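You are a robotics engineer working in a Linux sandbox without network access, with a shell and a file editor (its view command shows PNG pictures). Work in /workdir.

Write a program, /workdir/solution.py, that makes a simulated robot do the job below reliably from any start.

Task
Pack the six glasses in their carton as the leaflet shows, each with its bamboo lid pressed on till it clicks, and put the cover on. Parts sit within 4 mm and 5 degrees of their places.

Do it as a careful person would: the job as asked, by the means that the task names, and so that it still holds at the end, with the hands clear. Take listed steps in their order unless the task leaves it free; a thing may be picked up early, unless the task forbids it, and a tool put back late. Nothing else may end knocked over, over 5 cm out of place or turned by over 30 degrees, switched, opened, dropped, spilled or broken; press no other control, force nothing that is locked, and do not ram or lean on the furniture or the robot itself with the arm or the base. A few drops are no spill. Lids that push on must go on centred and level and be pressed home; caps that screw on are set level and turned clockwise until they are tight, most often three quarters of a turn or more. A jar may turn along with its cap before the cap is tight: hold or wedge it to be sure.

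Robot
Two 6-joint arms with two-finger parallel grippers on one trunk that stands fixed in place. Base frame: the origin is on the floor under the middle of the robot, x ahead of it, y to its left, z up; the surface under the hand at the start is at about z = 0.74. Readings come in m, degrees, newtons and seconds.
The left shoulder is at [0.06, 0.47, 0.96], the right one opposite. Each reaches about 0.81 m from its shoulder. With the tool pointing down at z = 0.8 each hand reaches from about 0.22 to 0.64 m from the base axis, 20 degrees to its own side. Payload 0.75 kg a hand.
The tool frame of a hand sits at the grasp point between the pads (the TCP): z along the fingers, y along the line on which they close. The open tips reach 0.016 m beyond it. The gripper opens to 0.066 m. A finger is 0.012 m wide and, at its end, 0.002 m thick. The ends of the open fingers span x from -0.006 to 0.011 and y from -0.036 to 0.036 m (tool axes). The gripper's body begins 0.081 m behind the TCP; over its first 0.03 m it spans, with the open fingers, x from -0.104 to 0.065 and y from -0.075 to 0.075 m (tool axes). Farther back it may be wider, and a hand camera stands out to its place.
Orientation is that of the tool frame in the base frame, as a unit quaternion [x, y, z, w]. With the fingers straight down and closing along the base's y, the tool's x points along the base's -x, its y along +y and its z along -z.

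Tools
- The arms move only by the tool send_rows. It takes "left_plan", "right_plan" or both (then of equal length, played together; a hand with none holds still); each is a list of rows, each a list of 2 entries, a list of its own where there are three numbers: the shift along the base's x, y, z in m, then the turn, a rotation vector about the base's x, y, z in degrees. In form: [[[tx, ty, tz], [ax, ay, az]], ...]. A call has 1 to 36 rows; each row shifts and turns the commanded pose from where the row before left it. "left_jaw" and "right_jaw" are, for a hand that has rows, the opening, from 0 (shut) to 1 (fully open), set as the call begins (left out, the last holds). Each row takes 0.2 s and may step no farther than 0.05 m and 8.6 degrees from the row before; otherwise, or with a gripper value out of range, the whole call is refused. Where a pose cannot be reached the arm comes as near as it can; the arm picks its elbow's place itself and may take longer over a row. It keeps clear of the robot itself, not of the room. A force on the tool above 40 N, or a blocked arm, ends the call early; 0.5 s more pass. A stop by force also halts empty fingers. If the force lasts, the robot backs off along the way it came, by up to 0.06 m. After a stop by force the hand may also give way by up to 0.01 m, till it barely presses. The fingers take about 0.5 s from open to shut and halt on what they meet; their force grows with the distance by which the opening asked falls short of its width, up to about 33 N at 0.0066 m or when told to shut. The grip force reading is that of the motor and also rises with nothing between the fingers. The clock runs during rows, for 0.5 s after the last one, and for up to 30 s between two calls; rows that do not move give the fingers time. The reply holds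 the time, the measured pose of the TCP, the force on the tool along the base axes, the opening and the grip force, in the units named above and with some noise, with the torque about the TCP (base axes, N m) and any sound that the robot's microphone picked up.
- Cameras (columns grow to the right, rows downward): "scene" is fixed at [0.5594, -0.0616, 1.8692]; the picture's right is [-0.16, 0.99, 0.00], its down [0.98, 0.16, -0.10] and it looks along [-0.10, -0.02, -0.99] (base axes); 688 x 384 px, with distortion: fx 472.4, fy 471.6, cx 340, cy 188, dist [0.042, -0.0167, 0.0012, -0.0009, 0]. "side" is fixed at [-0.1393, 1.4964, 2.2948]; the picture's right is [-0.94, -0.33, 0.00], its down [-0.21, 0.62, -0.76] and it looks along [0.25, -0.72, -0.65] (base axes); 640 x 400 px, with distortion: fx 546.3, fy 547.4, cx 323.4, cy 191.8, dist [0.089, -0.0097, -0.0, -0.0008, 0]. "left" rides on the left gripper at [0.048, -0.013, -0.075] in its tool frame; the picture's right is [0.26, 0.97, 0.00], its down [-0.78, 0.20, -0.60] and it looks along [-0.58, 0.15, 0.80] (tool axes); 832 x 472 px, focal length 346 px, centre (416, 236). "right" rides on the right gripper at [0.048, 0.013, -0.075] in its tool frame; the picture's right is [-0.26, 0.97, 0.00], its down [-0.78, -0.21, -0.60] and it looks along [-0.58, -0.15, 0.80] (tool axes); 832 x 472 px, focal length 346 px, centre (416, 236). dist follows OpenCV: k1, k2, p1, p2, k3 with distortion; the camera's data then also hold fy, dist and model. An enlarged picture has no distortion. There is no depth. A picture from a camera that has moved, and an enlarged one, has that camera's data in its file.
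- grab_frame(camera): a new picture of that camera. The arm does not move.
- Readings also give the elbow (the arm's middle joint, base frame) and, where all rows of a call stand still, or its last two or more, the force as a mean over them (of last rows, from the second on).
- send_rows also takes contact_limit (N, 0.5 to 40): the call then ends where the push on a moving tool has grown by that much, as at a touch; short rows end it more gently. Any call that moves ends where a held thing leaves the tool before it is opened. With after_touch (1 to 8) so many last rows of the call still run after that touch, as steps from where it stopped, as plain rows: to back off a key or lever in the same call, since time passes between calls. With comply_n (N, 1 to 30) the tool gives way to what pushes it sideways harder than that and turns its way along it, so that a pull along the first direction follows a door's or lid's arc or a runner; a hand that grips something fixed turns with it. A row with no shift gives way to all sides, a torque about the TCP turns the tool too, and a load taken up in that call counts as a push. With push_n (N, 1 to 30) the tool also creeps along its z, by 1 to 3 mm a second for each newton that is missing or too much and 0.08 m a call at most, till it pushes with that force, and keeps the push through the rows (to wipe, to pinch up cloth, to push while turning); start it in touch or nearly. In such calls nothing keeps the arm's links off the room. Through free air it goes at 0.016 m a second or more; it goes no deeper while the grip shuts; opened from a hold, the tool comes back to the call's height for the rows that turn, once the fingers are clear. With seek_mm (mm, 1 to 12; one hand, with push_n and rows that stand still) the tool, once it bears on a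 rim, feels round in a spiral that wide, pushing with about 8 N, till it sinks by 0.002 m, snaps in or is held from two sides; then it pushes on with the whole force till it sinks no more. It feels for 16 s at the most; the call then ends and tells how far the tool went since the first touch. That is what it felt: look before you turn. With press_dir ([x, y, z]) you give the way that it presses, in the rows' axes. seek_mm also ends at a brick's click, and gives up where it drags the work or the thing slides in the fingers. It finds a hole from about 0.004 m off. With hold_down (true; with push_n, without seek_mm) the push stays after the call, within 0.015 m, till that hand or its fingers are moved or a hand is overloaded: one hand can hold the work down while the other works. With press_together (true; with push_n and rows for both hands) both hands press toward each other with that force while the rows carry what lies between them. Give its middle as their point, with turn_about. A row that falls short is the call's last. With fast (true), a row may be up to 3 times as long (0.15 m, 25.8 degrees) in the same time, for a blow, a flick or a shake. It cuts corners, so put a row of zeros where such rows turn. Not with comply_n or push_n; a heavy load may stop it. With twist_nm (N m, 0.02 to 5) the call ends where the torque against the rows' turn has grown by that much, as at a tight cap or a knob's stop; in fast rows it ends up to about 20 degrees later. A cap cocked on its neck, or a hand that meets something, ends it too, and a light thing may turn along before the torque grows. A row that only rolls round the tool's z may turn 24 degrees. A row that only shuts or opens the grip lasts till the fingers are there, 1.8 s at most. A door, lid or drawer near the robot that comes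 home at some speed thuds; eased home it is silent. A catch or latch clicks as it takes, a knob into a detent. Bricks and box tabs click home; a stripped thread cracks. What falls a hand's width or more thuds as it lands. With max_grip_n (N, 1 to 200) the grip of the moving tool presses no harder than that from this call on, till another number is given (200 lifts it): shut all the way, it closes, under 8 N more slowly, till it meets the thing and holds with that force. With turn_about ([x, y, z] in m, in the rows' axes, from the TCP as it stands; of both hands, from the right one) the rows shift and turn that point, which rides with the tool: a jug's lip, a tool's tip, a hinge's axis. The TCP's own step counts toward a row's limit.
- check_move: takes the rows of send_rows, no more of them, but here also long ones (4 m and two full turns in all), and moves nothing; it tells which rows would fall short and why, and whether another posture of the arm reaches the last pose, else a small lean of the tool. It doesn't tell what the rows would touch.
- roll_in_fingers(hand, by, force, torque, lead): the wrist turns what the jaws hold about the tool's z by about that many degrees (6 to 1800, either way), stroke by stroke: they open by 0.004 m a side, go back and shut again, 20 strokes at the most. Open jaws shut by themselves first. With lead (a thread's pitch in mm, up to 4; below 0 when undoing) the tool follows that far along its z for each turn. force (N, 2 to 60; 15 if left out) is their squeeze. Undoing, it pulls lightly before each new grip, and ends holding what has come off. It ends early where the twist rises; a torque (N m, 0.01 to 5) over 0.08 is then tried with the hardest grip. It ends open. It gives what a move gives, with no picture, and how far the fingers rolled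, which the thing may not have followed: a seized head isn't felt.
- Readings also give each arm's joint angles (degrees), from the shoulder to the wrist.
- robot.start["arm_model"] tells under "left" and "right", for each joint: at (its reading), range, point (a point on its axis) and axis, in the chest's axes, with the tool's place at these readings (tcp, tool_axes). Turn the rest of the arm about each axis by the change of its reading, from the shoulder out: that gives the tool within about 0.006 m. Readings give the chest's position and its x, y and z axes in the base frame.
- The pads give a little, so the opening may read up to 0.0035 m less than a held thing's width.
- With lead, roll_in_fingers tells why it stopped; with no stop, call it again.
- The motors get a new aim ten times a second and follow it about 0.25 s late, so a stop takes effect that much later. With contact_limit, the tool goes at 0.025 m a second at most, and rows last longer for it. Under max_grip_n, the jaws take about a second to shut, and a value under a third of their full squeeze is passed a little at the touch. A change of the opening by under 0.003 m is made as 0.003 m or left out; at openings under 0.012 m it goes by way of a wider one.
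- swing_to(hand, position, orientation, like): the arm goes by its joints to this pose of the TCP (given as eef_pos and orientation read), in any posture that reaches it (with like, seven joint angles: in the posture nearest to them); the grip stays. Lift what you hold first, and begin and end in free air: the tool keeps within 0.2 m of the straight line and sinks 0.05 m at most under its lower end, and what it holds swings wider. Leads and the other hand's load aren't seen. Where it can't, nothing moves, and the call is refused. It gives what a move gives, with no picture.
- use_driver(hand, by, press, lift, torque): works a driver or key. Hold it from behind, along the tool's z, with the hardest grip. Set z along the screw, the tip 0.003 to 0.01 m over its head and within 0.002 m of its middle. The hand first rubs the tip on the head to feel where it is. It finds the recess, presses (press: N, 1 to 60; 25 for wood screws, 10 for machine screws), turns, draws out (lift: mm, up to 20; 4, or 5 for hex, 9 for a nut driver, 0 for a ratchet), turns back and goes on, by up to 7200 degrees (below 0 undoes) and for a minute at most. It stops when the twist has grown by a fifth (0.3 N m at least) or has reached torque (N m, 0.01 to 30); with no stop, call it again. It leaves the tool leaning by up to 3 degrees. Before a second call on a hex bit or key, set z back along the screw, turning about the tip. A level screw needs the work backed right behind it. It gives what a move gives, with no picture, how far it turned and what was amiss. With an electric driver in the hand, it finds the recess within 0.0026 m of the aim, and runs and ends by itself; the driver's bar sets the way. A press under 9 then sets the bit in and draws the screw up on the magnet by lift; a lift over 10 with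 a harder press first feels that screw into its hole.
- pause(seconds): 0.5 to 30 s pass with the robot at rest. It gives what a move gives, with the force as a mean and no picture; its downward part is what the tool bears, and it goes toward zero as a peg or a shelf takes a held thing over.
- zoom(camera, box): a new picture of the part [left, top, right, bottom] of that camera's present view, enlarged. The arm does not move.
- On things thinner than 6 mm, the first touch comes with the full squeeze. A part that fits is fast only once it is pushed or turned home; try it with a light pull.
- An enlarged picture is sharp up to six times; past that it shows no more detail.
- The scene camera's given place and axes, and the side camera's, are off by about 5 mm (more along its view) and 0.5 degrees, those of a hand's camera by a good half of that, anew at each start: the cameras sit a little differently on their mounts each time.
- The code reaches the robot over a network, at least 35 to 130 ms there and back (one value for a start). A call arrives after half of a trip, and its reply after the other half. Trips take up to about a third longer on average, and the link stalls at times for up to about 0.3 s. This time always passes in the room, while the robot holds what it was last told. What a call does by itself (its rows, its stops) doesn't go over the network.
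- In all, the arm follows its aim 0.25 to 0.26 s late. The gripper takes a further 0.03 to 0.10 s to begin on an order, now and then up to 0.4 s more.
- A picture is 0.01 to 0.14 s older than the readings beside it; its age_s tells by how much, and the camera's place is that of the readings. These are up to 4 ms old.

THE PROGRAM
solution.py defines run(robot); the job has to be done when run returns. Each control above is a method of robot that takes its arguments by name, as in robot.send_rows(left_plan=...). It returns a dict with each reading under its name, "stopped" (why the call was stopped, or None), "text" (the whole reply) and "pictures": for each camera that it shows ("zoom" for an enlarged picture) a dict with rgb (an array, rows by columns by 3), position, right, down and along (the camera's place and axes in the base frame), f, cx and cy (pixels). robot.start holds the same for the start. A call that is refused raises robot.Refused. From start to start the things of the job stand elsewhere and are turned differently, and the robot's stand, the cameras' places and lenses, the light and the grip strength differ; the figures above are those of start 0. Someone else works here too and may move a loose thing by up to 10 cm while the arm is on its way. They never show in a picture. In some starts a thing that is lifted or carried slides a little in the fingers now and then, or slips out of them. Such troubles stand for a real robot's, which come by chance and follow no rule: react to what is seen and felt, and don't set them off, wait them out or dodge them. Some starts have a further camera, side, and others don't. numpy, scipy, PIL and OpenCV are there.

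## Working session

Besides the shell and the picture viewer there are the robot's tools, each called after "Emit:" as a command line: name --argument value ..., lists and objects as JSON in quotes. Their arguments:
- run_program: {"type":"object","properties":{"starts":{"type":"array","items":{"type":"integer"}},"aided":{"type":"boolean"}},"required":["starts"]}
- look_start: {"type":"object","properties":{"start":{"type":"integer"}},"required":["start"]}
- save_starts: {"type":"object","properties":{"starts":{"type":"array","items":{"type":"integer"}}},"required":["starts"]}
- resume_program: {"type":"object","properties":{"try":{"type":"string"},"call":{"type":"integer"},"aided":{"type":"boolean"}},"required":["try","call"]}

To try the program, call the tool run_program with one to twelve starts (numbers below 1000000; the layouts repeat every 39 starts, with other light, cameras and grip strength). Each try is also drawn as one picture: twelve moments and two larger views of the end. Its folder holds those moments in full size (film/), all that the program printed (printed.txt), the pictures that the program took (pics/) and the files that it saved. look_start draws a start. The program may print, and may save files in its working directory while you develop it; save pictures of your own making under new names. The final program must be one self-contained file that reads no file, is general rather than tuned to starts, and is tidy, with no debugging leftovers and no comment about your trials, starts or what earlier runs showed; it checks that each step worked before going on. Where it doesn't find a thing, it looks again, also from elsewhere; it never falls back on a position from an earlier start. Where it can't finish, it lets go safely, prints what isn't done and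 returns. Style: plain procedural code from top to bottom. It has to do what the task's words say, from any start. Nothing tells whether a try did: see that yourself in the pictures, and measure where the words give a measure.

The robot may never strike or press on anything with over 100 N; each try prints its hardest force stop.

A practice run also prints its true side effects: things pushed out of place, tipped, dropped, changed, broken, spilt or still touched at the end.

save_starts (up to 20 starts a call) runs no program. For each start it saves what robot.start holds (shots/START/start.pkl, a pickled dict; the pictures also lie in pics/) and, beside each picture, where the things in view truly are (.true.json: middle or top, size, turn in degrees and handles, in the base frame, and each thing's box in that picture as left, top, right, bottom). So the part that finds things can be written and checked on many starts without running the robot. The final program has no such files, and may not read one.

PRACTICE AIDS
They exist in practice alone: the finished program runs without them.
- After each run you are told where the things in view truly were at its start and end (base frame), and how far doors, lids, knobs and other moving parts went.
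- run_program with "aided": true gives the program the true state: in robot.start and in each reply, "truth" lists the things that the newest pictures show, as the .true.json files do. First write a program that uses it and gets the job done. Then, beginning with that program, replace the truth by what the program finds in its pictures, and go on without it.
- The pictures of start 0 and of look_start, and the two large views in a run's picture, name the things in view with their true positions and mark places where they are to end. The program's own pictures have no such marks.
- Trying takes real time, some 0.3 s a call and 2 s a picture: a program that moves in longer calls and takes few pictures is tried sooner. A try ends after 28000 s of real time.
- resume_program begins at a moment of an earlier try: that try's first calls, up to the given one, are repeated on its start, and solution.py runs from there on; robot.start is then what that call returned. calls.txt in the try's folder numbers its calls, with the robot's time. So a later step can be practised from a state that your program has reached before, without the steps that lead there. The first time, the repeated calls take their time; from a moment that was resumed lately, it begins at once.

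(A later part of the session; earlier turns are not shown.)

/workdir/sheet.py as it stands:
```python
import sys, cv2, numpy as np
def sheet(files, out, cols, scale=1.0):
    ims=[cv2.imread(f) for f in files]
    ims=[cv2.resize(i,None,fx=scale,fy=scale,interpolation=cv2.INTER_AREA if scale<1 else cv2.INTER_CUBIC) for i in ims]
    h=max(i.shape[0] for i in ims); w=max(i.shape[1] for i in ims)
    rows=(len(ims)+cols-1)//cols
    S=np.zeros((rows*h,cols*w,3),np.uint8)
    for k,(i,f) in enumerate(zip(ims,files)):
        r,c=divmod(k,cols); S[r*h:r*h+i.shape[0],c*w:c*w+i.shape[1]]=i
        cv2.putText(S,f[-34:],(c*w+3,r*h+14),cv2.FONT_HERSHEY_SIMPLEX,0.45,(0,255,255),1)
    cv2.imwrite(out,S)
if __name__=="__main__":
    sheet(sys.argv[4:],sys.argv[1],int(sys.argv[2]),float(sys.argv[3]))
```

```bash
cd /workdir; cat > summ.py <<'EOF'
import json,glob,pickle,numpy as np
def truth(s):
    out=[]
    for f in glob.glob(f'shots/{s}/pics/*.true.json'):
        for t in json.load(open(f))['things']:
            if not any(o['name']==t['name'] and np.allclose(o['centre'],t['centre'],atol=0.003) for o in out): out.append(t)
    return out
if __name__=='__main__':
  for s in range(39):
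    T=truth(s); st=pickle.load(open(f'shots/{s}/start.pkl','rb'))
    print(s,list(st['pictures']),np.round(st['pictures']['scene']['position'],2),st['pictures']['scene']['f'], 'L',np.round(st['left_eef_pos'],2),'R',np.round(st['right_eef_pos'],2))
    line=''
    for n in ['six-cell carton','carton cover','long divider','short divider','straw box','brush tube']:
        for t in T:
            if t['name']==n: line+=f" {n.split()[0][:5]}({t['centre'][0]:.3f},{t['centre'][1]:.3f},{t['foot_top_z'][0]:.3f},{t['yaw']:.0f})"
    print('  ',line)
    print('   G',[tuple(t['centre'][:2]) for t in T if 'glass' in t['name']])
    print('   L',[tuple(t['centre'][:2]) for t in T if 'lid' in t['name']])
    o={(t['name'],tuple(t['size'])) for t in T}
    if s==0: o0=o; print(o)
    elif o-o0: print('   DIFF',o-o0)
EOF
python3 summ.py
```

```text
0 ['scene', 'right', 'left', 'side'] [ 0.56 -0.06  1.87] 472.4 L [0.35 0.05 0.97] R [ 0.33 -0.25  1.07]
    six-c(0.476,-0.124,0.740,-177) carto(0.510,-0.430,0.745,-90) long(0.385,-0.435,0.745,-90) short(0.347,-0.435,0.745,-90) short(0.309,-0.435,0.745,-90) straw(0.510,-0.582,0.745,0) brush(0.350,-0.575,0.745,90)
   G [(0.461, 0.271), (0.462, 0.176), (0.462, 0.081), (0.547, 0.271), (0.721, 0.109), (0.548, 0.081)]
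   L [(0.375, 0.27), (0.376, 0.175), (0.376, 0.08)]
{('small can glass', (0.056, 0.056, 0.112)), ('small bamboo lid', (0.055, 0.055, 0.017)), ('brush tube', (0.021, 0.021, 0.112)), ('carton cover', (0.201, 0.165, 0.103)), ('long divider', (0.184, 0.003, 0.08)), ('short divider', (0.121, 0.003, 0.08)), ('six-cell carton', (0.201, 0.165, 0.078)), ('straw box', (0.152, 0.02, 0.1))}
1 ['scene', 'right', 'left', 'side'] [ 0.15 -0.14  1.82] 408.9 L [0.33 0.13 1.04] R [ 0.26 -0.12  1.07]
    six-c(0.415,-0.065,0.740,27) carto(0.510,-0.330,0.745,-90) long(0.385,-0.335,0.745,-90) short(0.347,-0.335,0.745,-90) short(0.309,-0.335,0.745,-90) straw(0.510,-0.482,0.745,0) brush(0.350,-0.475,0.745,90)
   G [(0.483, 0.32), (0.483, 0.225), (0.479, 0.108), (0.569, 0.32), (0.569, 0.225), (0.569, 0.13)]
   L [(0.397, 0.32), (0.397, 0.225), (0.402, 0.11)]
2 ['scene', 'right', 'left', 'side'] [ 0.26 -0.28  1.85] 346.5 L [0.32 0.15 1.05] R [ 0.39 -0.22  1.03]
    six-c(0.509,-0.069,0.740,18) carto(0.510,-0.330,0.745,-90) long(0.385,-0.335,0.745,-90) short(0.347,-0.335,0.745,-90) short(0.309,-0.335,0.745,-90) straw(0.510,-0.482,0.745,0) brush(0.350,-0.475,0.745,90)
   G [(0.475, 0.379), (0.399, 0.277), (0.489, 0.178), (0.561, 0.375), (0.557, 0.28), (0.702, 0.247)]
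   L [(0.389, 0.382), (0.334, 0.03), (0.382, 0.193)]
3 ['scene', 'right', 'left', 'side'] [ 0.19 -0.1   1.82] 355.9 L [0.38 0.27 1.06] R [ 0.27 -0.09  1.05]
    six-c(0.469,0.042,0.740,33) carto(0.510,-0.230,0.745,-90) long(0.385,-0.235,0.745,-90) short(0.347,-0.235,0.745,-90) short(0.309,-0.235,0.745,-90) straw(0.510,-0.382,0.745,0) brush(0.350,-0.375,0.745,90)
   G [(0.472, 0.436), (0.485, 0.335), (0.474, 0.246), (0.558, 0.436), (0.678, 0.277), (0.56, 0.246)]
   L [(0.386, 0.435), (0.387, 0.34), (0.388, 0.245)]
4 ['scene', 'right', 'left', 'side'] [ 0.72 -0.06  2.19] 520.9 L [0.32 0.14 1.04] R [ 0.37 -0.18  1.  ]
    six-c(0.440,-0.032,0.740,104) carto(0.510,-0.330,0.745,-90) long(0.385,-0.335,0.745,-90) short(0.347,-0.335,0.745,-90) short(0.309,-0.335,0.745,-90) straw(0.510,-0.482,0.745,0) brush(0.350,-0.475,0.745,90)
   G [(0.477, 0.364), (0.473, 0.269), (0.469, 0.174), (0.563, 0.361), (0.675, 0.261), (0.555, 0.171)]
   L [(0.391, 0.368), (0.387, 0.273), (0.383, 0.178)]
5 ['scene', 'right', 'left', 'side'] [ 0.35 -0.06  2.01] 520.9 L [0.36 0.67 0.96] R [ 0.31 -0.17  1.08]
    six-c(0.476,-0.135,0.740,-9) carto(0.560,-0.380,0.745,-90) long(0.435,-0.385,0.745,-90) short(0.397,-0.385,0.745,-90) short(0.359,-0.385,0.745,-90) straw(0.560,-0.532,0.745,0) brush(0.400,-0.525,0.745,90)
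   G [(0.533, 0.27), (0.533, 0.175), (0.533, 0.08), (0.619, 0.27), (0.734, 0.165), (0.632, 0.129)]
   L [(0.447, 0.27), (0.447, 0.175), (0.458, 0.046)]
6 ['scene', 'right', 'left', 'side'] [0.15 0.04 1.99] 520.9 L [0.36 0.68 1.05] R [ 0.32 -0.16  1.06]
    six-c(0.583,-0.118,0.740,2) carto(0.612,-0.405,0.745,-89) long(0.488,-0.412,0.745,-89) short(0.450,-0.413,0.745,-89) short(0.412,-0.414,0.745,-89) straw(0.615,-0.557,0.745,1) brush(0.455,-0.553,0.745,91)
   G [(0.586, 0.294), (0.577, 0.199), (0.568, 0.104), (0.672, 0.285), (0.663, 0.191), (0.654, 0.096)]
   L [(0.5, 0.302), (0.491, 0.207), (0.483, 0.112)]
7 ['scene', 'right', 'left', 'side'] [ 0.45 -0.16  1.85] 303.1 L [0.3  0.18 1.1 ] R [ 0.27 -0.1   1.08]
    six-c(0.411,-0.017,0.740,-103) carto(0.512,-0.283,0.745,-90) long(0.387,-0.287,0.745,-90) short(0.349,-0.287,0.745,-90) short(0.311,-0.287,0.745,-90) straw(0.512,-0.434,0.745,0) brush(0.352,-0.427,0.745,90)
   G [(0.463, 0.389), (0.464, 0.294), (0.466, 0.199), (0.549, 0.39), (0.671, 0.327), (0.552, 0.201)]
   L [(0.377, 0.388), (0.378, 0.293), (0.38, 0.198)]
8 ['scene', 'right', 'left', 'side'] [0.48 0.16 1.87] 316.0 L [0.32 0.15 1.06] R [ 0.33 -0.12  1.04]
    six-c(0.486,-0.075,0.740,-174) carto(0.562,-0.330,0.745,-91) long(0.437,-0.333,0.745,-91) short(0.399,-0.333,0.745,-91) short(0.361,-0.332,0.745,-91) straw(0.560,-0.482,0.745,-1) brush(0.400,-0.473,0.745,89)
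   G [(0.52, 0.389), (0.519, 0.294), (0.519, 0.199), (0.606, 0.388), (0.605, 0.293), (0.605, 0.198)]
   L [(0.434, 0.39), (0.433, 0.295), (0.433, 0.2)]
9 ['scene', 'right', 'left', 'side'] [ 0.62 -0.07  1.84] 477.7 L [0.33 0.14 1.03] R [ 0.32 -0.15  1.05]
    six-c(0.417,-0.073,0.740,-79) carto(0.510,-0.330,0.745,-90) long(0.385,-0.335,0.745,-90) short(0.347,-0.335,0.745,-90) short(0.309,-0.335,0.745,-90) straw(0.510,-0.482,0.745,0) brush(0.350,-0.475,0.745,90)
   G [(0.479, 0.322), (0.478, 0.227), (0.593, 0.028), (0.565, 0.321), (0.709, 0.216), (0.565, 0.197)]
   L [(0.393, 0.323), (0.392, 0.228), (0.469, 0.107)]
10 ['scene', 'right', 'left', 'side'] [ 0.27 -0.38  1.82] 352.8 L [0.28 0.07 1.06] R [ 0.34 -0.24  1.08]
    six-c(0.568,-0.122,0.740,176) carto(0.565,-0.388,0.745,-91) long(0.440,-0.392,0.745,-91) short(0.402,-0.391,0.745,-91) short(0.364,-0.391,0.745,-91) straw(0.563,-0.540,0.745,-1) brush(0.403,-0.531,0.745,89)
   G [(0.518, 0.301), (0.519, 0.206), (0.521, 0.111), (0.604, 0.303), (0.62, 0.204), (0.607, 0.113)]
   L [(0.432, 0.3), (0.433, 0.205), (0.435, 0.11)]
11 ['scene', 'right', 'left', 'side'] [0.57 0.05 1.86] 377.7 L [0.38 0.16 0.97] R [ 0.33 -0.12  1.02]
    six-c(0.473,-0.012,0.740,89) carto(0.560,-0.280,0.745,-90) long(0.435,-0.285,0.745,-90) short(0.397,-0.285,0.745,-90) short(0.359,-0.285,0.745,-90) straw(0.560,-0.432,0.745,0) brush(0.400,-0.425,0.745,90)
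   G [(0.519, 0.385), (0.524, 0.29), (0.53, 0.195), (0.604, 0.39), (0.61, 0.295), (0.782, 0.284)]
   L [(0.433, 0.38), (0.438, 0.285), (0.444, 0.19)]
12 ['scene', 'right', 'left', 'side'] [-0.04 -0.22  2.11] 520.9 L [0.39 0.15 0.97] R [ 0.41 -0.26  1.01]
    six-c(0.475,-0.076,0.740,-160) carto(0.510,-0.330,0.745,-90) long(0.385,-0.335,0.745,-90) short(0.347,-0.335,0.745,-90) short(0.309,-0.335,0.745,-90) straw(0.510,-0.482,0.745,0) brush(0.350,-0.475,0.745,90)
   G [(0.477, 0.334), (0.48, 0.239), (0.483, 0.144), (0.563, 0.337), (0.693, 0.214), (0.569, 0.147)]
   L [(0.391, 0.332), (0.394, 0.237), (0.397, 0.142)]
13 ['scene', 'right', 'left', 'side'] [ 0.14 -0.22  1.81] 338.4 L [0.38 0.16 0.97] R [ 0.32 -0.14  1.04]
    six-c(0.492,-0.062,0.740,-73) carto(0.510,-0.330,0.745,-90) long(0.385,-0.335,0.745,-90) short(0.347,-0.335,0.745,-90) short(0.309,-0.335,0.745,-90) straw(0.510,-0.482,0.745,0) brush(0.350,-0.475,0.745,90)
   G [(0.473, 0.342), (0.472, 0.247), (0.386, 0.15), (0.559, 0.341), (0.739, 0.272), (0.557, 0.151)]
   L [(0.387, 0.343), (0.386, 0.248), (0.323, 0.031)]
14 ['scene', 'right', 'left', 'side'] [0.25 0.2  1.83] 394.2 L [0.31 0.16 1.06] R [ 0.34 -0.08  0.97]
    six-c(0.558,-0.014,0.740,12) carto(0.560,-0.280,0.745,-90) long(0.435,-0.285,0.745,-90) short(0.397,-0.285,0.745,-90) short(0.359,-0.285,0.745,-90) straw(0.560,-0.432,0.745,0) brush(0.400,-0.425,0.745,90)
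   G [(0.516, 0.417), (0.522, 0.323), (0.527, 0.228), (0.602, 0.423), (0.607, 0.328), (0.75, 0.336)]
   L [(0.43, 0.412), (0.436, 0.317), (0.451, 0.194)]
15 ['scene', 'right', 'left', 'side'] [ 0.21 -0.15  1.96] 520.9 L [0.35 0.68 0.99] R [ 0.31 -0.16  1.09]
    six-c(0.477,-0.103,0.740,13) carto(0.560,-0.380,0.745,-90) long(0.435,-0.385,0.745,-90) short(0.397,-0.385,0.745,-90) short(0.359,-0.385,0.745,-90) straw(0.560,-0.532,0.745,0) brush(0.400,-0.525,0.745,90)
   G [(0.527, 0.292), (0.522, 0.197), (0.518, 0.103), (0.613, 0.288), (0.761, 0.231), (0.603, 0.098)]
   L [(0.441, 0.297), (0.436, 0.202), (0.432, 0.107)]
16 ['scene', 'right', 'left', 'side'] [ 0.26 -0.27  1.84] 369.5 L [0.33 0.12 1.05] R [ 0.37 -0.19  1.02]
    six-c(0.466,-0.070,0.740,-21) carto(0.510,-0.330,0.745,-90) long(0.385,-0.335,0.745,-90) short(0.347,-0.335,0.745,-90) short(0.309,-0.335,0.745,-90) straw(0.510,-0.482,0.745,0) brush(0.350,-0.475,0.745,90)
   G [(0.464, 0.339), (0.464, 0.244), (0.464, 0.149), (0.55, 0.339), (0.55, 0.244), (0.736, 0.246)]
   L [(0.378, 0.338), (0.378, 0.244), (0.378, 0.149)]
17 ['scene', 'right', 'left', 'side'] [ 0.08 -0.19  2.16] 520.9 L [0.34 0.1  0.97] R [ 0.33 -0.14  1.05]
    six-c(0.506,-0.060,0.740,-161) carto(0.515,-0.320,0.745,-91) long(0.390,-0.323,0.745,-91) short(0.352,-0.323,0.745,-91) short(0.314,-0.322,0.745,-91) straw(0.513,-0.472,0.745,-1) brush(0.353,-0.463,0.745,89)
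   G [(0.479, 0.336), (0.459, 0.242), (0.482, 0.146), (0.565, 0.337), (0.676, 0.218), (0.568, 0.147)]
   L [(0.393, 0.334), (0.316, 0.003), (0.396, 0.144)]
18 ['scene', 'right', 'left', 'side'] [ 0.23 -0.3   1.77] 339.7 L [0.33 0.25 1.09] R [ 0.35 -0.07  1.02]
    six-c(0.468,0.033,0.740,-89) carto(0.510,-0.230,0.745,-90) long(0.385,-0.235,0.745,-90) short(0.347,-0.235,0.745,-90) short(0.309,-0.235,0.745,-90) straw(0.510,-0.382,0.745,0) brush(0.350,-0.375,0.745,90)
   G [(0.483, 0.42), (0.483, 0.325), (0.398, 0.226), (0.569, 0.42), (0.569, 0.325), (0.538, 0.237)]
   L [(0.397, 0.42), (0.397, 0.325), (0.321, 0.108)]
19 ['scene', 'right', 'left', 'side'] [ 0.17 -0.14  1.83] 403.8 L [0.33 0.12 1.03] R [ 0.4  -0.2   0.97]
    six-c(0.496,-0.106,0.740,173) carto(0.510,-0.380,0.745,-90) long(0.385,-0.385,0.745,-90) short(0.347,-0.385,0.745,-90) short(0.309,-0.385,0.745,-90) straw(0.510,-0.532,0.745,0) brush(0.350,-0.525,0.745,90)
   G [(0.468, 0.285), (0.469, 0.19), (0.47, 0.095), (0.554, 0.285), (0.734, 0.153), (0.562, 0.139)]
   L [(0.382, 0.284), (0.383, 0.189), (0.384, 0.094)]
20 ['scene', 'right', 'left', 'side'] [ 0.58 -0.24  1.83] 360.1 L [0.27 0.09 1.07] R [ 0.31 -0.16  1.08]
    six-c(0.392,-0.068,0.740,84) carto(0.510,-0.330,0.745,-90) long(0.385,-0.335,0.745,-90) short(0.347,-0.335,0.745,-90) short(0.309,-0.335,0.745,-90) straw(0.510,-0.482,0.745,0) brush(0.350,-0.475,0.745,90)
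   G [(0.483, 0.32), (0.483, 0.225), (0.483, 0.13), (0.569, 0.32), (0.569, 0.225), (0.709, 0.217)]
   L [(0.397, 0.32), (0.397, 0.225), (0.397, 0.13)]
21 ['scene', 'right', 'left', 'side'] [ 0.08 -0.28  2.15] 477.1 L [0.32 0.16 1.05] R [ 0.34 -0.09  1.03]
    six-c(0.407,0.027,0.740,0) carto(0.512,-0.297,0.745,-89) long(0.387,-0.304,0.745,-89) short(0.349,-0.304,0.745,-89) short(0.311,-0.305,0.745,-89) straw(0.514,-0.449,0.745,1) brush(0.354,-0.444,0.745,91)
   G [(0.461, 0.384), (0.462, 0.289), (0.463, 0.194), (0.547, 0.384), (0.695, 0.289), (0.549, 0.194)]
   L [(0.375, 0.383), (0.376, 0.288), (0.377, 0.193)]
22 ['scene', 'right', 'left', 'side'] [ 0.18 -0.37  1.8 ] 382.6 L [0.33 0.11 1.  ] R [ 0.37 -0.26  1.01]
    six-c(0.525,-0.112,0.740,-95) carto(0.510,-0.380,0.745,-90) long(0.385,-0.385,0.745,-90) short(0.347,-0.385,0.745,-90) short(0.309,-0.385,0.745,-90) straw(0.510,-0.532,0.745,0) brush(0.350,-0.525,0.745,90)
   G [(0.472, 0.286), (0.469, 0.191), (0.415, 0.097), (0.558, 0.283), (0.555, 0.188), (0.546, 0.077)]
   L [(0.386, 0.289), (0.383, 0.194), (0.323, -0.035)]
23 ['scene', 'right', 'left', 'side'] [0.08 0.09 2.31] 520.9 L [0.3  0.74 0.99] R [ 0.27 -0.11  1.07]
    six-c(0.495,0.000,0.740,18) carto(0.560,-0.280,0.745,-90) long(0.435,-0.285,0.745,-90) short(0.397,-0.285,0.745,-90) short(0.359,-0.285,0.745,-90) straw(0.560,-0.432,0.745,0) brush(0.400,-0.425,0.745,90)
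   G [(0.526, 0.415), (0.529, 0.32), (0.531, 0.225), (0.612, 0.418), (0.616, 0.338), (0.617, 0.228)]
   L [(0.44, 0.413), (0.443, 0.318), (0.446, 0.223)]
24 ['scene', 'right', 'left', 'side'] [ 0.19 -0.22  1.83] 373.7 L [0.34 0.08 1.02] R [ 0.35 -0.22  1.07]
    six-c(0.405,-0.104,0.740,-17) carto(0.510,-0.380,0.745,-90) long(0.385,-0.385,0.745,-90) short(0.347,-0.385,0.745,-90) short(0.309,-0.385,0.745,-90) straw(0.510,-0.532,0.745,0) brush(0.350,-0.525,0.745,90)
   G [(0.47, 0.295), (0.472, 0.2), (0.473, 0.105), (0.556, 0.296), (0.562, 0.134), (0.679, 0.236)]
   L [(0.384, 0.293), (0.386, 0.198), (0.387, 0.103)]
25 ['scene', 'right', 'left', 'side'] [ 0.18 -0.39  1.8 ] 374.7 L [0.35 0.05 0.97] R [ 0.38 -0.26  1.07]
    six-c(0.443,-0.126,0.740,-97) carto(0.510,-0.380,0.745,-90) long(0.385,-0.385,0.745,-90) short(0.347,-0.385,0.745,-90) short(0.309,-0.385,0.745,-90) straw(0.510,-0.532,0.745,0) brush(0.350,-0.525,0.745,90)
   G [(0.471, 0.284), (0.472, 0.167), (0.594, -0.026), (0.557, 0.281), (0.553, 0.186), (0.7, 0.123)]
   L [(0.385, 0.287), (0.381, 0.192), (0.45, 0.084)]
26 ['scene', 'right', 'left', 'side'] [ 0.11 -0.45  2.11] 520.9 L [0.33 0.14 1.03] R [ 0.31 -0.16  1.06]
    six-c(0.486,-0.076,0.740,-10) carto(0.562,-0.326,0.745,-93) long(0.437,-0.325,0.745,-93) short(0.399,-0.324,0.745,-93) short(0.361,-0.322,0.745,-93) straw(0.555,-0.478,0.745,-3) brush(0.395,-0.464,0.745,87)
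   G [(0.525, 0.313), (0.523, 0.218), (0.52, 0.123), (0.611, 0.311), (0.609, 0.216), (0.606, 0.121)]
   L [(0.439, 0.315), (0.437, 0.22), (0.434, 0.125)]
27 ['scene', 'right', 'left', 'side'] [ 0.56 -0.    1.85] 483.9 L [0.36 0.21 1.01] R [ 0.32 -0.16  1.07]
    six-c(0.541,-0.023,0.740,-92) carto(0.610,-0.280,0.745,-90) long(0.485,-0.285,0.745,-90) short(0.447,-0.285,0.745,-90) short(0.409,-0.285,0.745,-90) straw(0.610,-0.432,0.745,0) brush(0.450,-0.425,0.745,90)
   G [(0.58, 0.356), (0.576, 0.261), (0.572, 0.166), (0.666, 0.352), (0.662, 0.257), (0.658, 0.163)]
   L [(0.494, 0.36), (0.49, 0.265), (0.486, 0.17)]
28 ['scene', 'right', 'left', 'side'] [ 0.54 -0.01  1.88] 395.3 L [0.35 0.23 1.07] R [ 0.27 -0.1   1.06]
    six-c(0.504,-0.004,0.740,179) carto(0.510,-0.280,0.745,-90) long(0.385,-0.285,0.745,-90) short(0.347,-0.285,0.745,-90) short(0.309,-0.285,0.745,-90) straw(0.510,-0.432,0.745,0) brush(0.350,-0.425,0.745,90)
   G [(0.48, 0.412), (0.476, 0.317), (0.319, 0.056), (0.566, 0.408), (0.705, 0.293), (0.57, 0.194)]
   L [(0.394, 0.416), (0.39, 0.321), (0.421, 0.228)]
29 ['scene', 'right', 'left', 'side'] [ 0.26 -0.12  1.86] 520.9 L [0.39 0.16 0.97] R [ 0.26 -0.12  1.08]
    six-c(0.553,-0.114,0.740,82) carto(0.561,-0.381,0.745,-88) long(0.436,-0.391,0.745,-88) short(0.398,-0.392,0.745,-88) short(0.360,-0.394,0.745,-88) straw(0.567,-0.533,0.745,2) brush(0.406,-0.532,0.745,92)
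   G [(0.528, 0.318), (0.527, 0.207), (0.522, 0.128), (0.614, 0.315), (0.753, 0.23), (0.608, 0.125)]
   L [(0.442, 0.321), (0.439, 0.226), (0.438, 0.107)]
30 ['scene', 'right', 'left', 'side'] [ 0.2  -0.19  1.85] 432.7 L [0.37 0.2  1.03] R [ 0.32 -0.14  1.04]
    six-c(0.383,-0.035,0.740,-156) carto(0.510,-0.330,0.745,-90) long(0.385,-0.335,0.745,-90) short(0.347,-0.335,0.745,-90) short(0.309,-0.335,0.745,-90) straw(0.510,-0.482,0.745,0) brush(0.350,-0.475,0.745,90)
   G [(0.482, 0.368), (0.481, 0.273), (0.48, 0.178), (0.568, 0.367), (0.722, 0.261), (0.571, 0.15)]
   L [(0.396, 0.369), (0.395, 0.274), (0.386, 0.191)]
31 ['scene', 'right', 'left', 'side'] [0.02 0.03 1.78] 520.9 L [0.32 0.14 1.01] R [ 0.34 -0.1   1.02]
    six-c(0.519,-0.022,0.740,-85) carto(0.510,-0.280,0.745,-90) long(0.385,-0.285,0.745,-90) short(0.347,-0.285,0.745,-90) short(0.309,-0.285,0.745,-90) straw(0.510,-0.432,0.745,0) brush(0.350,-0.425,0.745,90)
   G [(0.466, 0.38), (0.468, 0.285), (0.407, 0.199), (0.552, 0.381), (0.554, 0.286), (0.555, 0.191)]
   L [(0.38, 0.378), (0.382, 0.283), (0.317, 0.063)]
32 ['scene', 'right', 'left', 'side'] [ 0.19 -0.11  1.86] 520.9 L [0.38 0.18 1.01] R [ 0.33 -0.13  1.04]
    six-c(0.470,-0.069,0.740,-30) carto(0.513,-0.337,0.745,-90) long(0.388,-0.342,0.745,-90) short(0.350,-0.341,0.745,-90) short(0.312,-0.341,0.745,-90) straw(0.513,-0.489,0.745,0) brush(0.353,-0.481,0.745,90)
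   G [(0.469, 0.356), (0.466, 0.261), (0.484, 0.147), (0.555, 0.353), (0.552, 0.258), (0.744, 0.159)]
   L [(0.383, 0.359), (0.38, 0.264), (0.376, 0.169)]
33 ['scene', 'right', 'left', 'side'] [ 0.22 -0.08  1.96] 444.8 L [0.3  0.74 1.06] R [ 0.34 -0.09  0.97]
    six-c(0.470,0.008,0.740,-154) carto(0.560,-0.280,0.745,-90) long(0.435,-0.285,0.745,-90) short(0.397,-0.285,0.745,-90) short(0.359,-0.285,0.745,-90) straw(0.560,-0.432,0.745,0) brush(0.400,-0.425,0.745,90)
   G [(0.521, 0.4), (0.517, 0.305), (0.514, 0.21), (0.607, 0.397), (0.603, 0.302), (0.6, 0.207)]
   L [(0.435, 0.404), (0.431, 0.309), (0.428, 0.224)]
34 ['scene', 'right', 'left', 'side'] [ 0.2  -0.02  1.95] 491.1 L [0.31 0.73 0.96] R [ 0.33 -0.11  1.05]
    six-c(0.553,-0.020,0.740,-90) carto(0.560,-0.280,0.745,-90) long(0.435,-0.285,0.745,-90) short(0.397,-0.285,0.745,-90) short(0.359,-0.285,0.745,-90) straw(0.560,-0.432,0.745,0) brush(0.400,-0.425,0.745,90)
   G [(0.533, 0.37), (0.533, 0.275), (0.512, 0.151), (0.619, 0.37), (0.628, 0.238), (0.758, 0.272)]
   L [(0.447, 0.37), (0.447, 0.275), (0.387, 0.05)]
35 ['scene', 'right', 'left', 'side'] [0.21 0.1  1.84] 424.2 L [0.34 0.1  1.  ] R [ 0.33 -0.13  0.99]
    six-c(0.523,-0.046,0.740,-71) carto(0.564,-0.364,0.745,86) long(0.432,-0.336,0.745,-94) short(0.394,-0.334,0.745,-94) short(0.356,-0.332,0.745,-94) straw(0.547,-0.491,0.745,-4) brush(0.388,-0.474,0.745,86)
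   G [(0.515, 0.356), (0.515, 0.261), (0.515, 0.166), (0.601, 0.356), (0.733, 0.218), (0.601, 0.166)]
   L [(0.429, 0.356), (0.429, 0.261), (0.429, 0.166)]
36 ['scene', 'right', 'left', 'side'] [-0.04 -0.12  2.16] 520.9 L [0.38 0.17 1.  ] R [ 0.27 -0.1   1.06]
    six-c(0.426,-0.065,0.740,-107) carto(0.510,-0.330,0.745,-90) long(0.385,-0.335,0.745,-90) short(0.347,-0.335,0.745,-90) short(0.309,-0.335,0.745,-90) straw(0.510,-0.482,0.745,0) brush(0.350,-0.475,0.745,90)
   G [(0.464, 0.369), (0.47, 0.275), (0.475, 0.18), (0.55, 0.375), (0.555, 0.28), (0.66, 0.18)]
   L [(0.378, 0.364), (0.384, 0.269), (0.39, 0.174)]
37 ['scene', 'right', 'left', 'side'] [0.21 0.2  1.99] 477.8 L [0.31 0.73 1.01] R [ 0.28 -0.08  1.07]
    six-c(0.433,-0.015,0.740,25) carto(0.560,-0.280,0.745,-90) long(0.435,-0.285,0.745,-90) short(0.397,-0.285,0.745,-90) short(0.359,-0.285,0.745,-90) straw(0.560,-0.432,0.745,0) brush(0.400,-0.425,0.745,90)
   G [(0.536, 0.386), (0.528, 0.291), (0.52, 0.197), (0.622, 0.379), (0.614, 0.284), (0.606, 0.189)]
   L [(0.451, 0.393), (0.443, 0.299), (0.434, 0.204)]
38 ['scene', 'right', 'left', 'side'] [ 0.52 -0.09  1.86] 356.5 L [0.34 0.11 1.02] R [ 0.31 -0.16  1.07]
    six-c(0.453,-0.069,0.740,-94) carto(0.514,-0.317,0.745,-92) long(0.389,-0.319,0.745,-92) short(0.351,-0.318,0.745,-92) short(0.313,-0.316,0.745,-92) straw(0.510,-0.469,0.745,-2) brush(0.350,-0.458,0.745,88)
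   G [(0.47, 0.317), (0.468, 0.222), (0.465, 0.127), (0.556, 0.315), (0.725, 0.28), (0.567, 0.155)]
   L [(0.385, 0.319), (0.382, 0.224), (0.386, 0.103)]
```

```bash
cd /workdir; cat > solution.py <<'EOF'
def run(robot):
    print(robot.start.keys())
    print(robot.start.get('truth'))
    for box in [[215,0,400,150],[215,20,310,80],[300,0,395,60],[225,70,320,130],[300,50,400,110],[295,125,405,235],[385,85,565,250],[155,155,305,330]]:
        r=robot.zoom(camera='scene',box=box)
        print(r['text'], {k:(v.shape if k=='rgb' else v) for k,v in r['pictures']['zoom'].items()})
EOF
```

```text
(no output)
```

Emit:
run_program --starts '[6]' --aided true

```text
start 6: the program ran to its end; ended at 1 s after 8 calls; force stops 0; side effects: none; picture: runs/003_start6/film.png
truly, at the start (base frame, m): six-cell carton middle [0.583, -0.118, 0.779], turned 2.0 degrees; small can glass middle [0.586, 0.294, 0.801], turned 85.0 degrees; small can glass middle [0.577, 0.199, 0.801], turned 125.0 degrees; small can glass middle [0.568, 0.104, 0.801], turned 165.0 degrees; small can glass middle [0.672, 0.285, 0.801], turned -155.0 degrees; small can glass middle [0.663, 0.191, 0.801], turned -115.0 degrees; small can glass middle [0.654, 0.096, 0.801], turned -75.0 degrees; long divider middle [0.488, -0.412, 0.785], turned -89.0 degrees; short divider middle [0.45, -0.413, 0.785], turned -89.0 degrees; short divider middle [0.412, -0.414, 0.785], turned -89.0 degrees; straw box middle [0.615, -0.557, 0.795], turned 1.0 degrees; brush tube middle [0.455, -0.553, 0.801], turned 91.0 degrees; carton cover middle [0.612, -0.405, 0.796], turned -89.0 degrees; small bamboo lid middle [0.5, 0.302, 0.753], turned 85.0 degrees; small bamboo lid middle [0.491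, 0.207, 0.753], turned 140.0 degrees; small bamboo lid middle [0.483, 0.112, 0.753], turned -165.0 degrees
truly, at the end (base frame, m): six-cell carton middle [0.583, -0.118, 0.779], turned 2.0 degrees; small can glass middle [0.586, 0.294, 0.801], turned 85.0 degrees; small can glass middle [0.577, 0.199, 0.801], turned 125.0 degrees; small can glass middle [0.568, 0.104, 0.801], turned 165.0 degrees; small can glass middle [0.672, 0.285, 0.801], turned -155.0 degrees; small can glass middle [0.663, 0.191, 0.801], turned -115.0 degrees; small can glass middle [0.654, 0.096, 0.801], turned -75.0 degrees; long divider middle [0.488, -0.412, 0.785], turned -89.0 degrees; short divider middle [0.45, -0.413, 0.785], turned -89.0 degrees; short divider middle [0.412, -0.414, 0.785], turned -89.0 degrees; straw box middle [0.615, -0.557, 0.795], turned 1.0 degrees; brush tube middle [0.455, -0.553, 0.801], turned 91.0 degrees; carton cover middle [0.612, -0.405, 0.796], turned -89.0 degrees; small bamboo lid middle [0.5, 0.302, 0.753], turned 85.0 degrees; small bamboo lid middle [0.491, 0.207, 0.753], turned 140.0 degrees; small bamboo lid middle [0.483, 0.112, 0.753], turned -165.0 degrees
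055, 0.055, 0.017], 'yaw': -165.0, 'tilt': 0, 'foot_top_z': [0.745, 0.762]}]
2.55 times; it has an f, cx and cy of its own {'position': array([0.1504, 0.0355, 1.9948]), 'right': array([-0.2997, -0.954 ,  0.    ]), 'down': array([-0.897 ,  0.2818, -0.3405]), 'along': array([ 0.3248, -0.102 , -0.9402]), 'f': 1330.8, 'cx': 426.5, 'cy': 479.1, 'age_s': 0.044, 'rgb': (382, 688, 3)}
6.37 times; it has an f, cx and cy of its own {'position': array([0.1504, 0.0355, 1.9948]), 'right': array([-0.2997, -0.954 ,  0.    ]), 'down': array([-0.897 ,  0.2818, -0.3405]), 'along': array([ 0.3248, -0.102 , -0.9402]), 'f': 3319.8, 'cx': 835.5, 'cy': 1069.1, 'age_s': 0.047, 'rgb': (382, 688, 3)}
6.42 times; it has an f, cx and cy of its own {'position': array([0.1504, 0.0355, 1.9948]), 'right': array([-0.2997, -0.954 ,  0.    ]), 'down': array([-0.897 ,  0.2818, -0.3405]), 'along': array([ 0.3248, -0.102 , -0.9402]), 'f': 3342.6, 'cx': 295.6, 'cy': 1203.5, 'age_s': 0.06, 'rgb': (382, 688, 3)}
6.36 times; it has an f, cx and cy of its own {'position': array([0.1504, 0.0355, 1.9948]), 'right': array([-0.2997, -0.954 ,  0.    ]), 'down': array([-0.897 ,  0.2818, -0.3405]), 'along': array([ 0.3248, -0.102 , -0.9402]), 'f': 3315.2, 'cx': 772.4, 'cy': 751.3, 'age_s': 0.063, 'rgb': (382, 688, 3)}
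6.38 times; it has an f, cx and cy of its own {'position': array([0.1504, 0.0355, 1.9948]), 'right': array([-0.2997, -0.954 ,  0.    ]), 'down': array([-0.897 ,  0.2818, -0.3405]), 'along': array([ 0.3248, -0.102 , -0.9402]), 'f': 3324.3, 'cx': 280.0, 'cy': 880.2, 'age_s': 0.066, 'rgb': (382, 688, 3)}
3.47 times; it has an f, cx and cy of its own {'position': array([0.1504, 0.0355, 1.9948]), 'right': array([-0.2997, -0.954 ,  0.    ]), 'down': array([-0.897 ,  0.2818, -0.3405]), 'along': array([ 0.3248, -0.102 , -0.9402]), 'f': 1807.2, 'cx': 309.1, 'cy': 218.8, 'age_s': 0.079, 'rgb': (382, 688, 3)}
2.31 times; it has an f, cx and cy of its own {'position': array([0.1504, 0.0355, 1.9948]), 'right': array([-0.2997, -0.954 ,  0.    ]), 'down': array([-0.897 ,  0.2818, -0.3405]), 'along': array([ 0.3248, -0.102 , -0.9402]), 'f': 1205.7, 'cx': 33.1, 'cy': 238.5, 'age_s': 0.092, 'rgb': (382, 688, 3)}
2.19 times; it has an f, cx and cy of its own {'position': array([0.1504, 0.0355, 1.9948]), 'right': array([-0.2997, -0.954 ,  0.    ]), 'down': array([-0.897 ,  0.2818, -0.3405]), 'along': array([ 0.3248, -0.102 , -0.9402]), 'f': 1139.9, 'cx': 583.2, 'cy': 72.2, 'age_s': 0.095, 'rgb': (382, 688, 3)}
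```

Emit:
look_start --start 6

```text
time: 0.0
left_eef_pos: [0.3565, 0.6795, 1.0535]
left_orientation: [-0.002, 1.0, -0.009, -0.011]
left_contact_force: [0.4, 0.8, 0.3]
left_moment: [0.04, -0.02, -0.01]
left_width: 0.0661
left_grip_force: 0.1
left_joint angles: [-35.2, 1.8, 0.0, 89.1, 0.0, 90.8, -35.1]
left_elbow: [0.1161, 0.51, 1.2582]
right_eef_pos: [0.3156, -0.1585, 1.0596]
right_orientation: [-0.003, 1.0, -0.006, -0.004]
right_contact_force: [0.2, 0.2, 0.4]
right_moment: [-0.02, 0.01, 0.01]
right_width: 0.0661
right_grip_force: 0.1
right_joint angles: [50.7, 9.0, 0.0, 78.6, 0.0, 93.2, 50.4]
right_elbow: [0.1269, -0.388, 1.2471]
chest position: [-0.0002, -0.0001, 0.96]
chest axes: [[1.0, 0.0004, 0.0], [-0.0004, 1.0, 0.0], [0.0, 0.0, 1.0]]
pictures: runs/004_start6/pics/000_scene.png, runs/004_start6/pics/000_right.png, runs/004_start6/pics/000_left.png, runs/004_start6/pics/000_side.png
```

```bash
cd /workdir; ls runs/003_start6 runs/003_start6/*/; cat runs/003_start6/calls.txt; head -c 3000 runs/003_start6/printed.txt; python3 sheet.py v/a.png 2 1.4 runs/003_start6/pics/00{1,2,3,4,5,6,7,8}_zoom.png
```

```text
runs/003_start6:
calls.txt
film
film.png
pics
printed.txt
solution.py

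runs/003_start6/film/:
00_0s.png
01_0s.png
02_0s.png
03_0s.png
04_0s.png
05_0s.png
06_1s.png
07_1s.png
08_1s.png
09_1s.png
10_1s.png
11_1s.png

runs/003_start6/pics/:
000_left.json
000_left.png
000_right.json
000_right.png
000_scene.json
000_scene.png
000_side.json
000_side.png
001_zoom.json
001_zoom.png
002_zoom.json
002_zoom.png
003_zoom.json
003_zoom.png
004_zoom.json
004_zoom.png
005_zoom.json
005_zoom.png
006_zoom.json
006_zoom.png
007_zoom.json
007_zoom.png
008_zoom.json
008_zoom.png
1 0.1 s zoom
2 0.1 s zoom
3 0.2 s zoom
4 0.3 s zoom
5 0.4 s zoom
6 0.4 s zoom
7 0.5 s zoom
8 0.6 s zoom
dict_keys(['stopped', 'text', 'time', 'left_eef_pos', 'left_orientation', 'left_contact_force', 'left_moment', 'left_width', 'left_grip_force', 'left_joint angles', 'left_elbow', 'right_eef_pos', 'right_orientation', 'right_contact_force', 'right_moment', 'right_width', 'right_grip_force', 'right_joint angles', 'right_elbow', 'chest position', 'chest axes', 'truth', 'pictures', 'arm_model'])
[{'name': 'six-cell carton', 'centre': [0.583, -0.118, 0.779], 'size': [0.201, 0.165, 0.078], 'yaw': 2.0, 'tilt': 0, 'foot_top_z': [0.74, 0.818]}, {'name': 'small can glass', 'centre': [0.586, 0.294, 0.801], 'size': [0.056, 0.056, 0.112], 'yaw': 85.0, 'tilt': 0, 'foot_top_z': [0.745, 0.857]}, {'name': 'small can glass', 'centre': [0.577, 0.199, 0.801], 'size': [0.056, 0.056, 0.112], 'yaw': 125.0, 'tilt': 0, 'foot_top_z': [0.745, 0.857]}, {'name': 'small can glass', 'centre': [0.568, 0.104, 0.801], 'size': [0.056, 0.056, 0.112], 'yaw': 165.0, 'tilt': 0, 'foot_top_z': [0.745, 0.857]}, {'name': 'small can glass', 'centre': [0.672, 0.285, 0.801], 'size': [0.056, 0.056, 0.112], 'yaw': -155.0, 'tilt': 0, 'foot_top_z': [0.745, 0.857]}, {'name': 'small can glass', 'centre': [0.663, 0.191, 0.801], 'size':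 [0.056, 0.056, 0.112], 'yaw': -115.0, 'tilt': 0, 'foot_top_z': [0.745, 0.857]}, {'name': 'small can glass', 'centre': [0.654, 0.096, 0.801], 'size': [0.056, 0.056, 0.112], 'yaw': -75.0, 'tilt': 0, 'foot_top_z': [0.745, 0.857]}, {'name': 'long divider', 'centre': [0.488, -0.412, 0.785], 'size': [0.184, 0.003, 0.08], 'yaw': -89.0, 'tilt': 0, 'foot_top_z': [0.745, 0.825]}, {'name': 'short divider', 'centre': [0.45, -0.413, 0.785], 'size': [0.121, 0.003, 0.08], 'yaw': -89.0, 'tilt': 0, 'foot_top_z': [0.745, 0.825]}, {'name': 'short divider', 'centre': [0.412, -0.414, 0.785], 'size': [0.121, 0.003, 0.08], 'yaw': -89.0, 'tilt': 0, 'foot_top_z': [0.745, 0.825]}, {'name': 'straw box', 'centre': [0.615, -0.557, 0.795], 'size': [0.152, 0.02, 0.1], 'yaw': 1.0, 'tilt': 0, 'foot_top_z': [0.745, 0.845]}, {'name': 'brush tube', 'centre': [0.455, -0.553, 0.801], 'size': [0.021, 0.021, 0.112], 'yaw': 91.0, 'tilt': 0, 'foot_top_z': [0.745, 0.857]}, {'name': 'carton cover', 'centre': [0.612, -0.405, 0.796], 'size': [0.201, 0.165, 0.103], 'yaw': -89.0, 'tilt': 0, 'foot_top_z': [0.745, 0.847]}, {'name': 'small bamboo lid', 'centre': [0.5, 0.302, 0.753], 'size': [0.055, 0.055, 0.017], 'yaw': 85.0, 'tilt': 0, 'foot_top_z': [0.745, 0.762]}, {'name': 'small bamboo lid', 'centre': [0.491, 0.207, 0.753], 'size': [0.055, 0.055, 0.017], 'yaw': 140.0, 'tilt': 0, 'foot_top_z': [0.745, 0.762]}, {'name': 'small bamboo lid', 'centre': [0.483, 0.112, 0.753], 'size': [0.055, 0.055, 0.017], 'yaw': -165.0, 'tilt': 0, 'foot_top_z': [0.745, 0.762]}]
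2.55 times; it has an f, cx and cy of its own {'position': array([0.1504, 0.0355, 1.9948]), 'right': array([-0.2997, -0.954 ,  0.    ]), 'down': array([-0.897 ,  0.2818, -0.3405]), 'along': array([ 0.3248, -0.102 , -0.9402]), 'f': 1330.8, 'cx': 426.5, 'cy': 479
```

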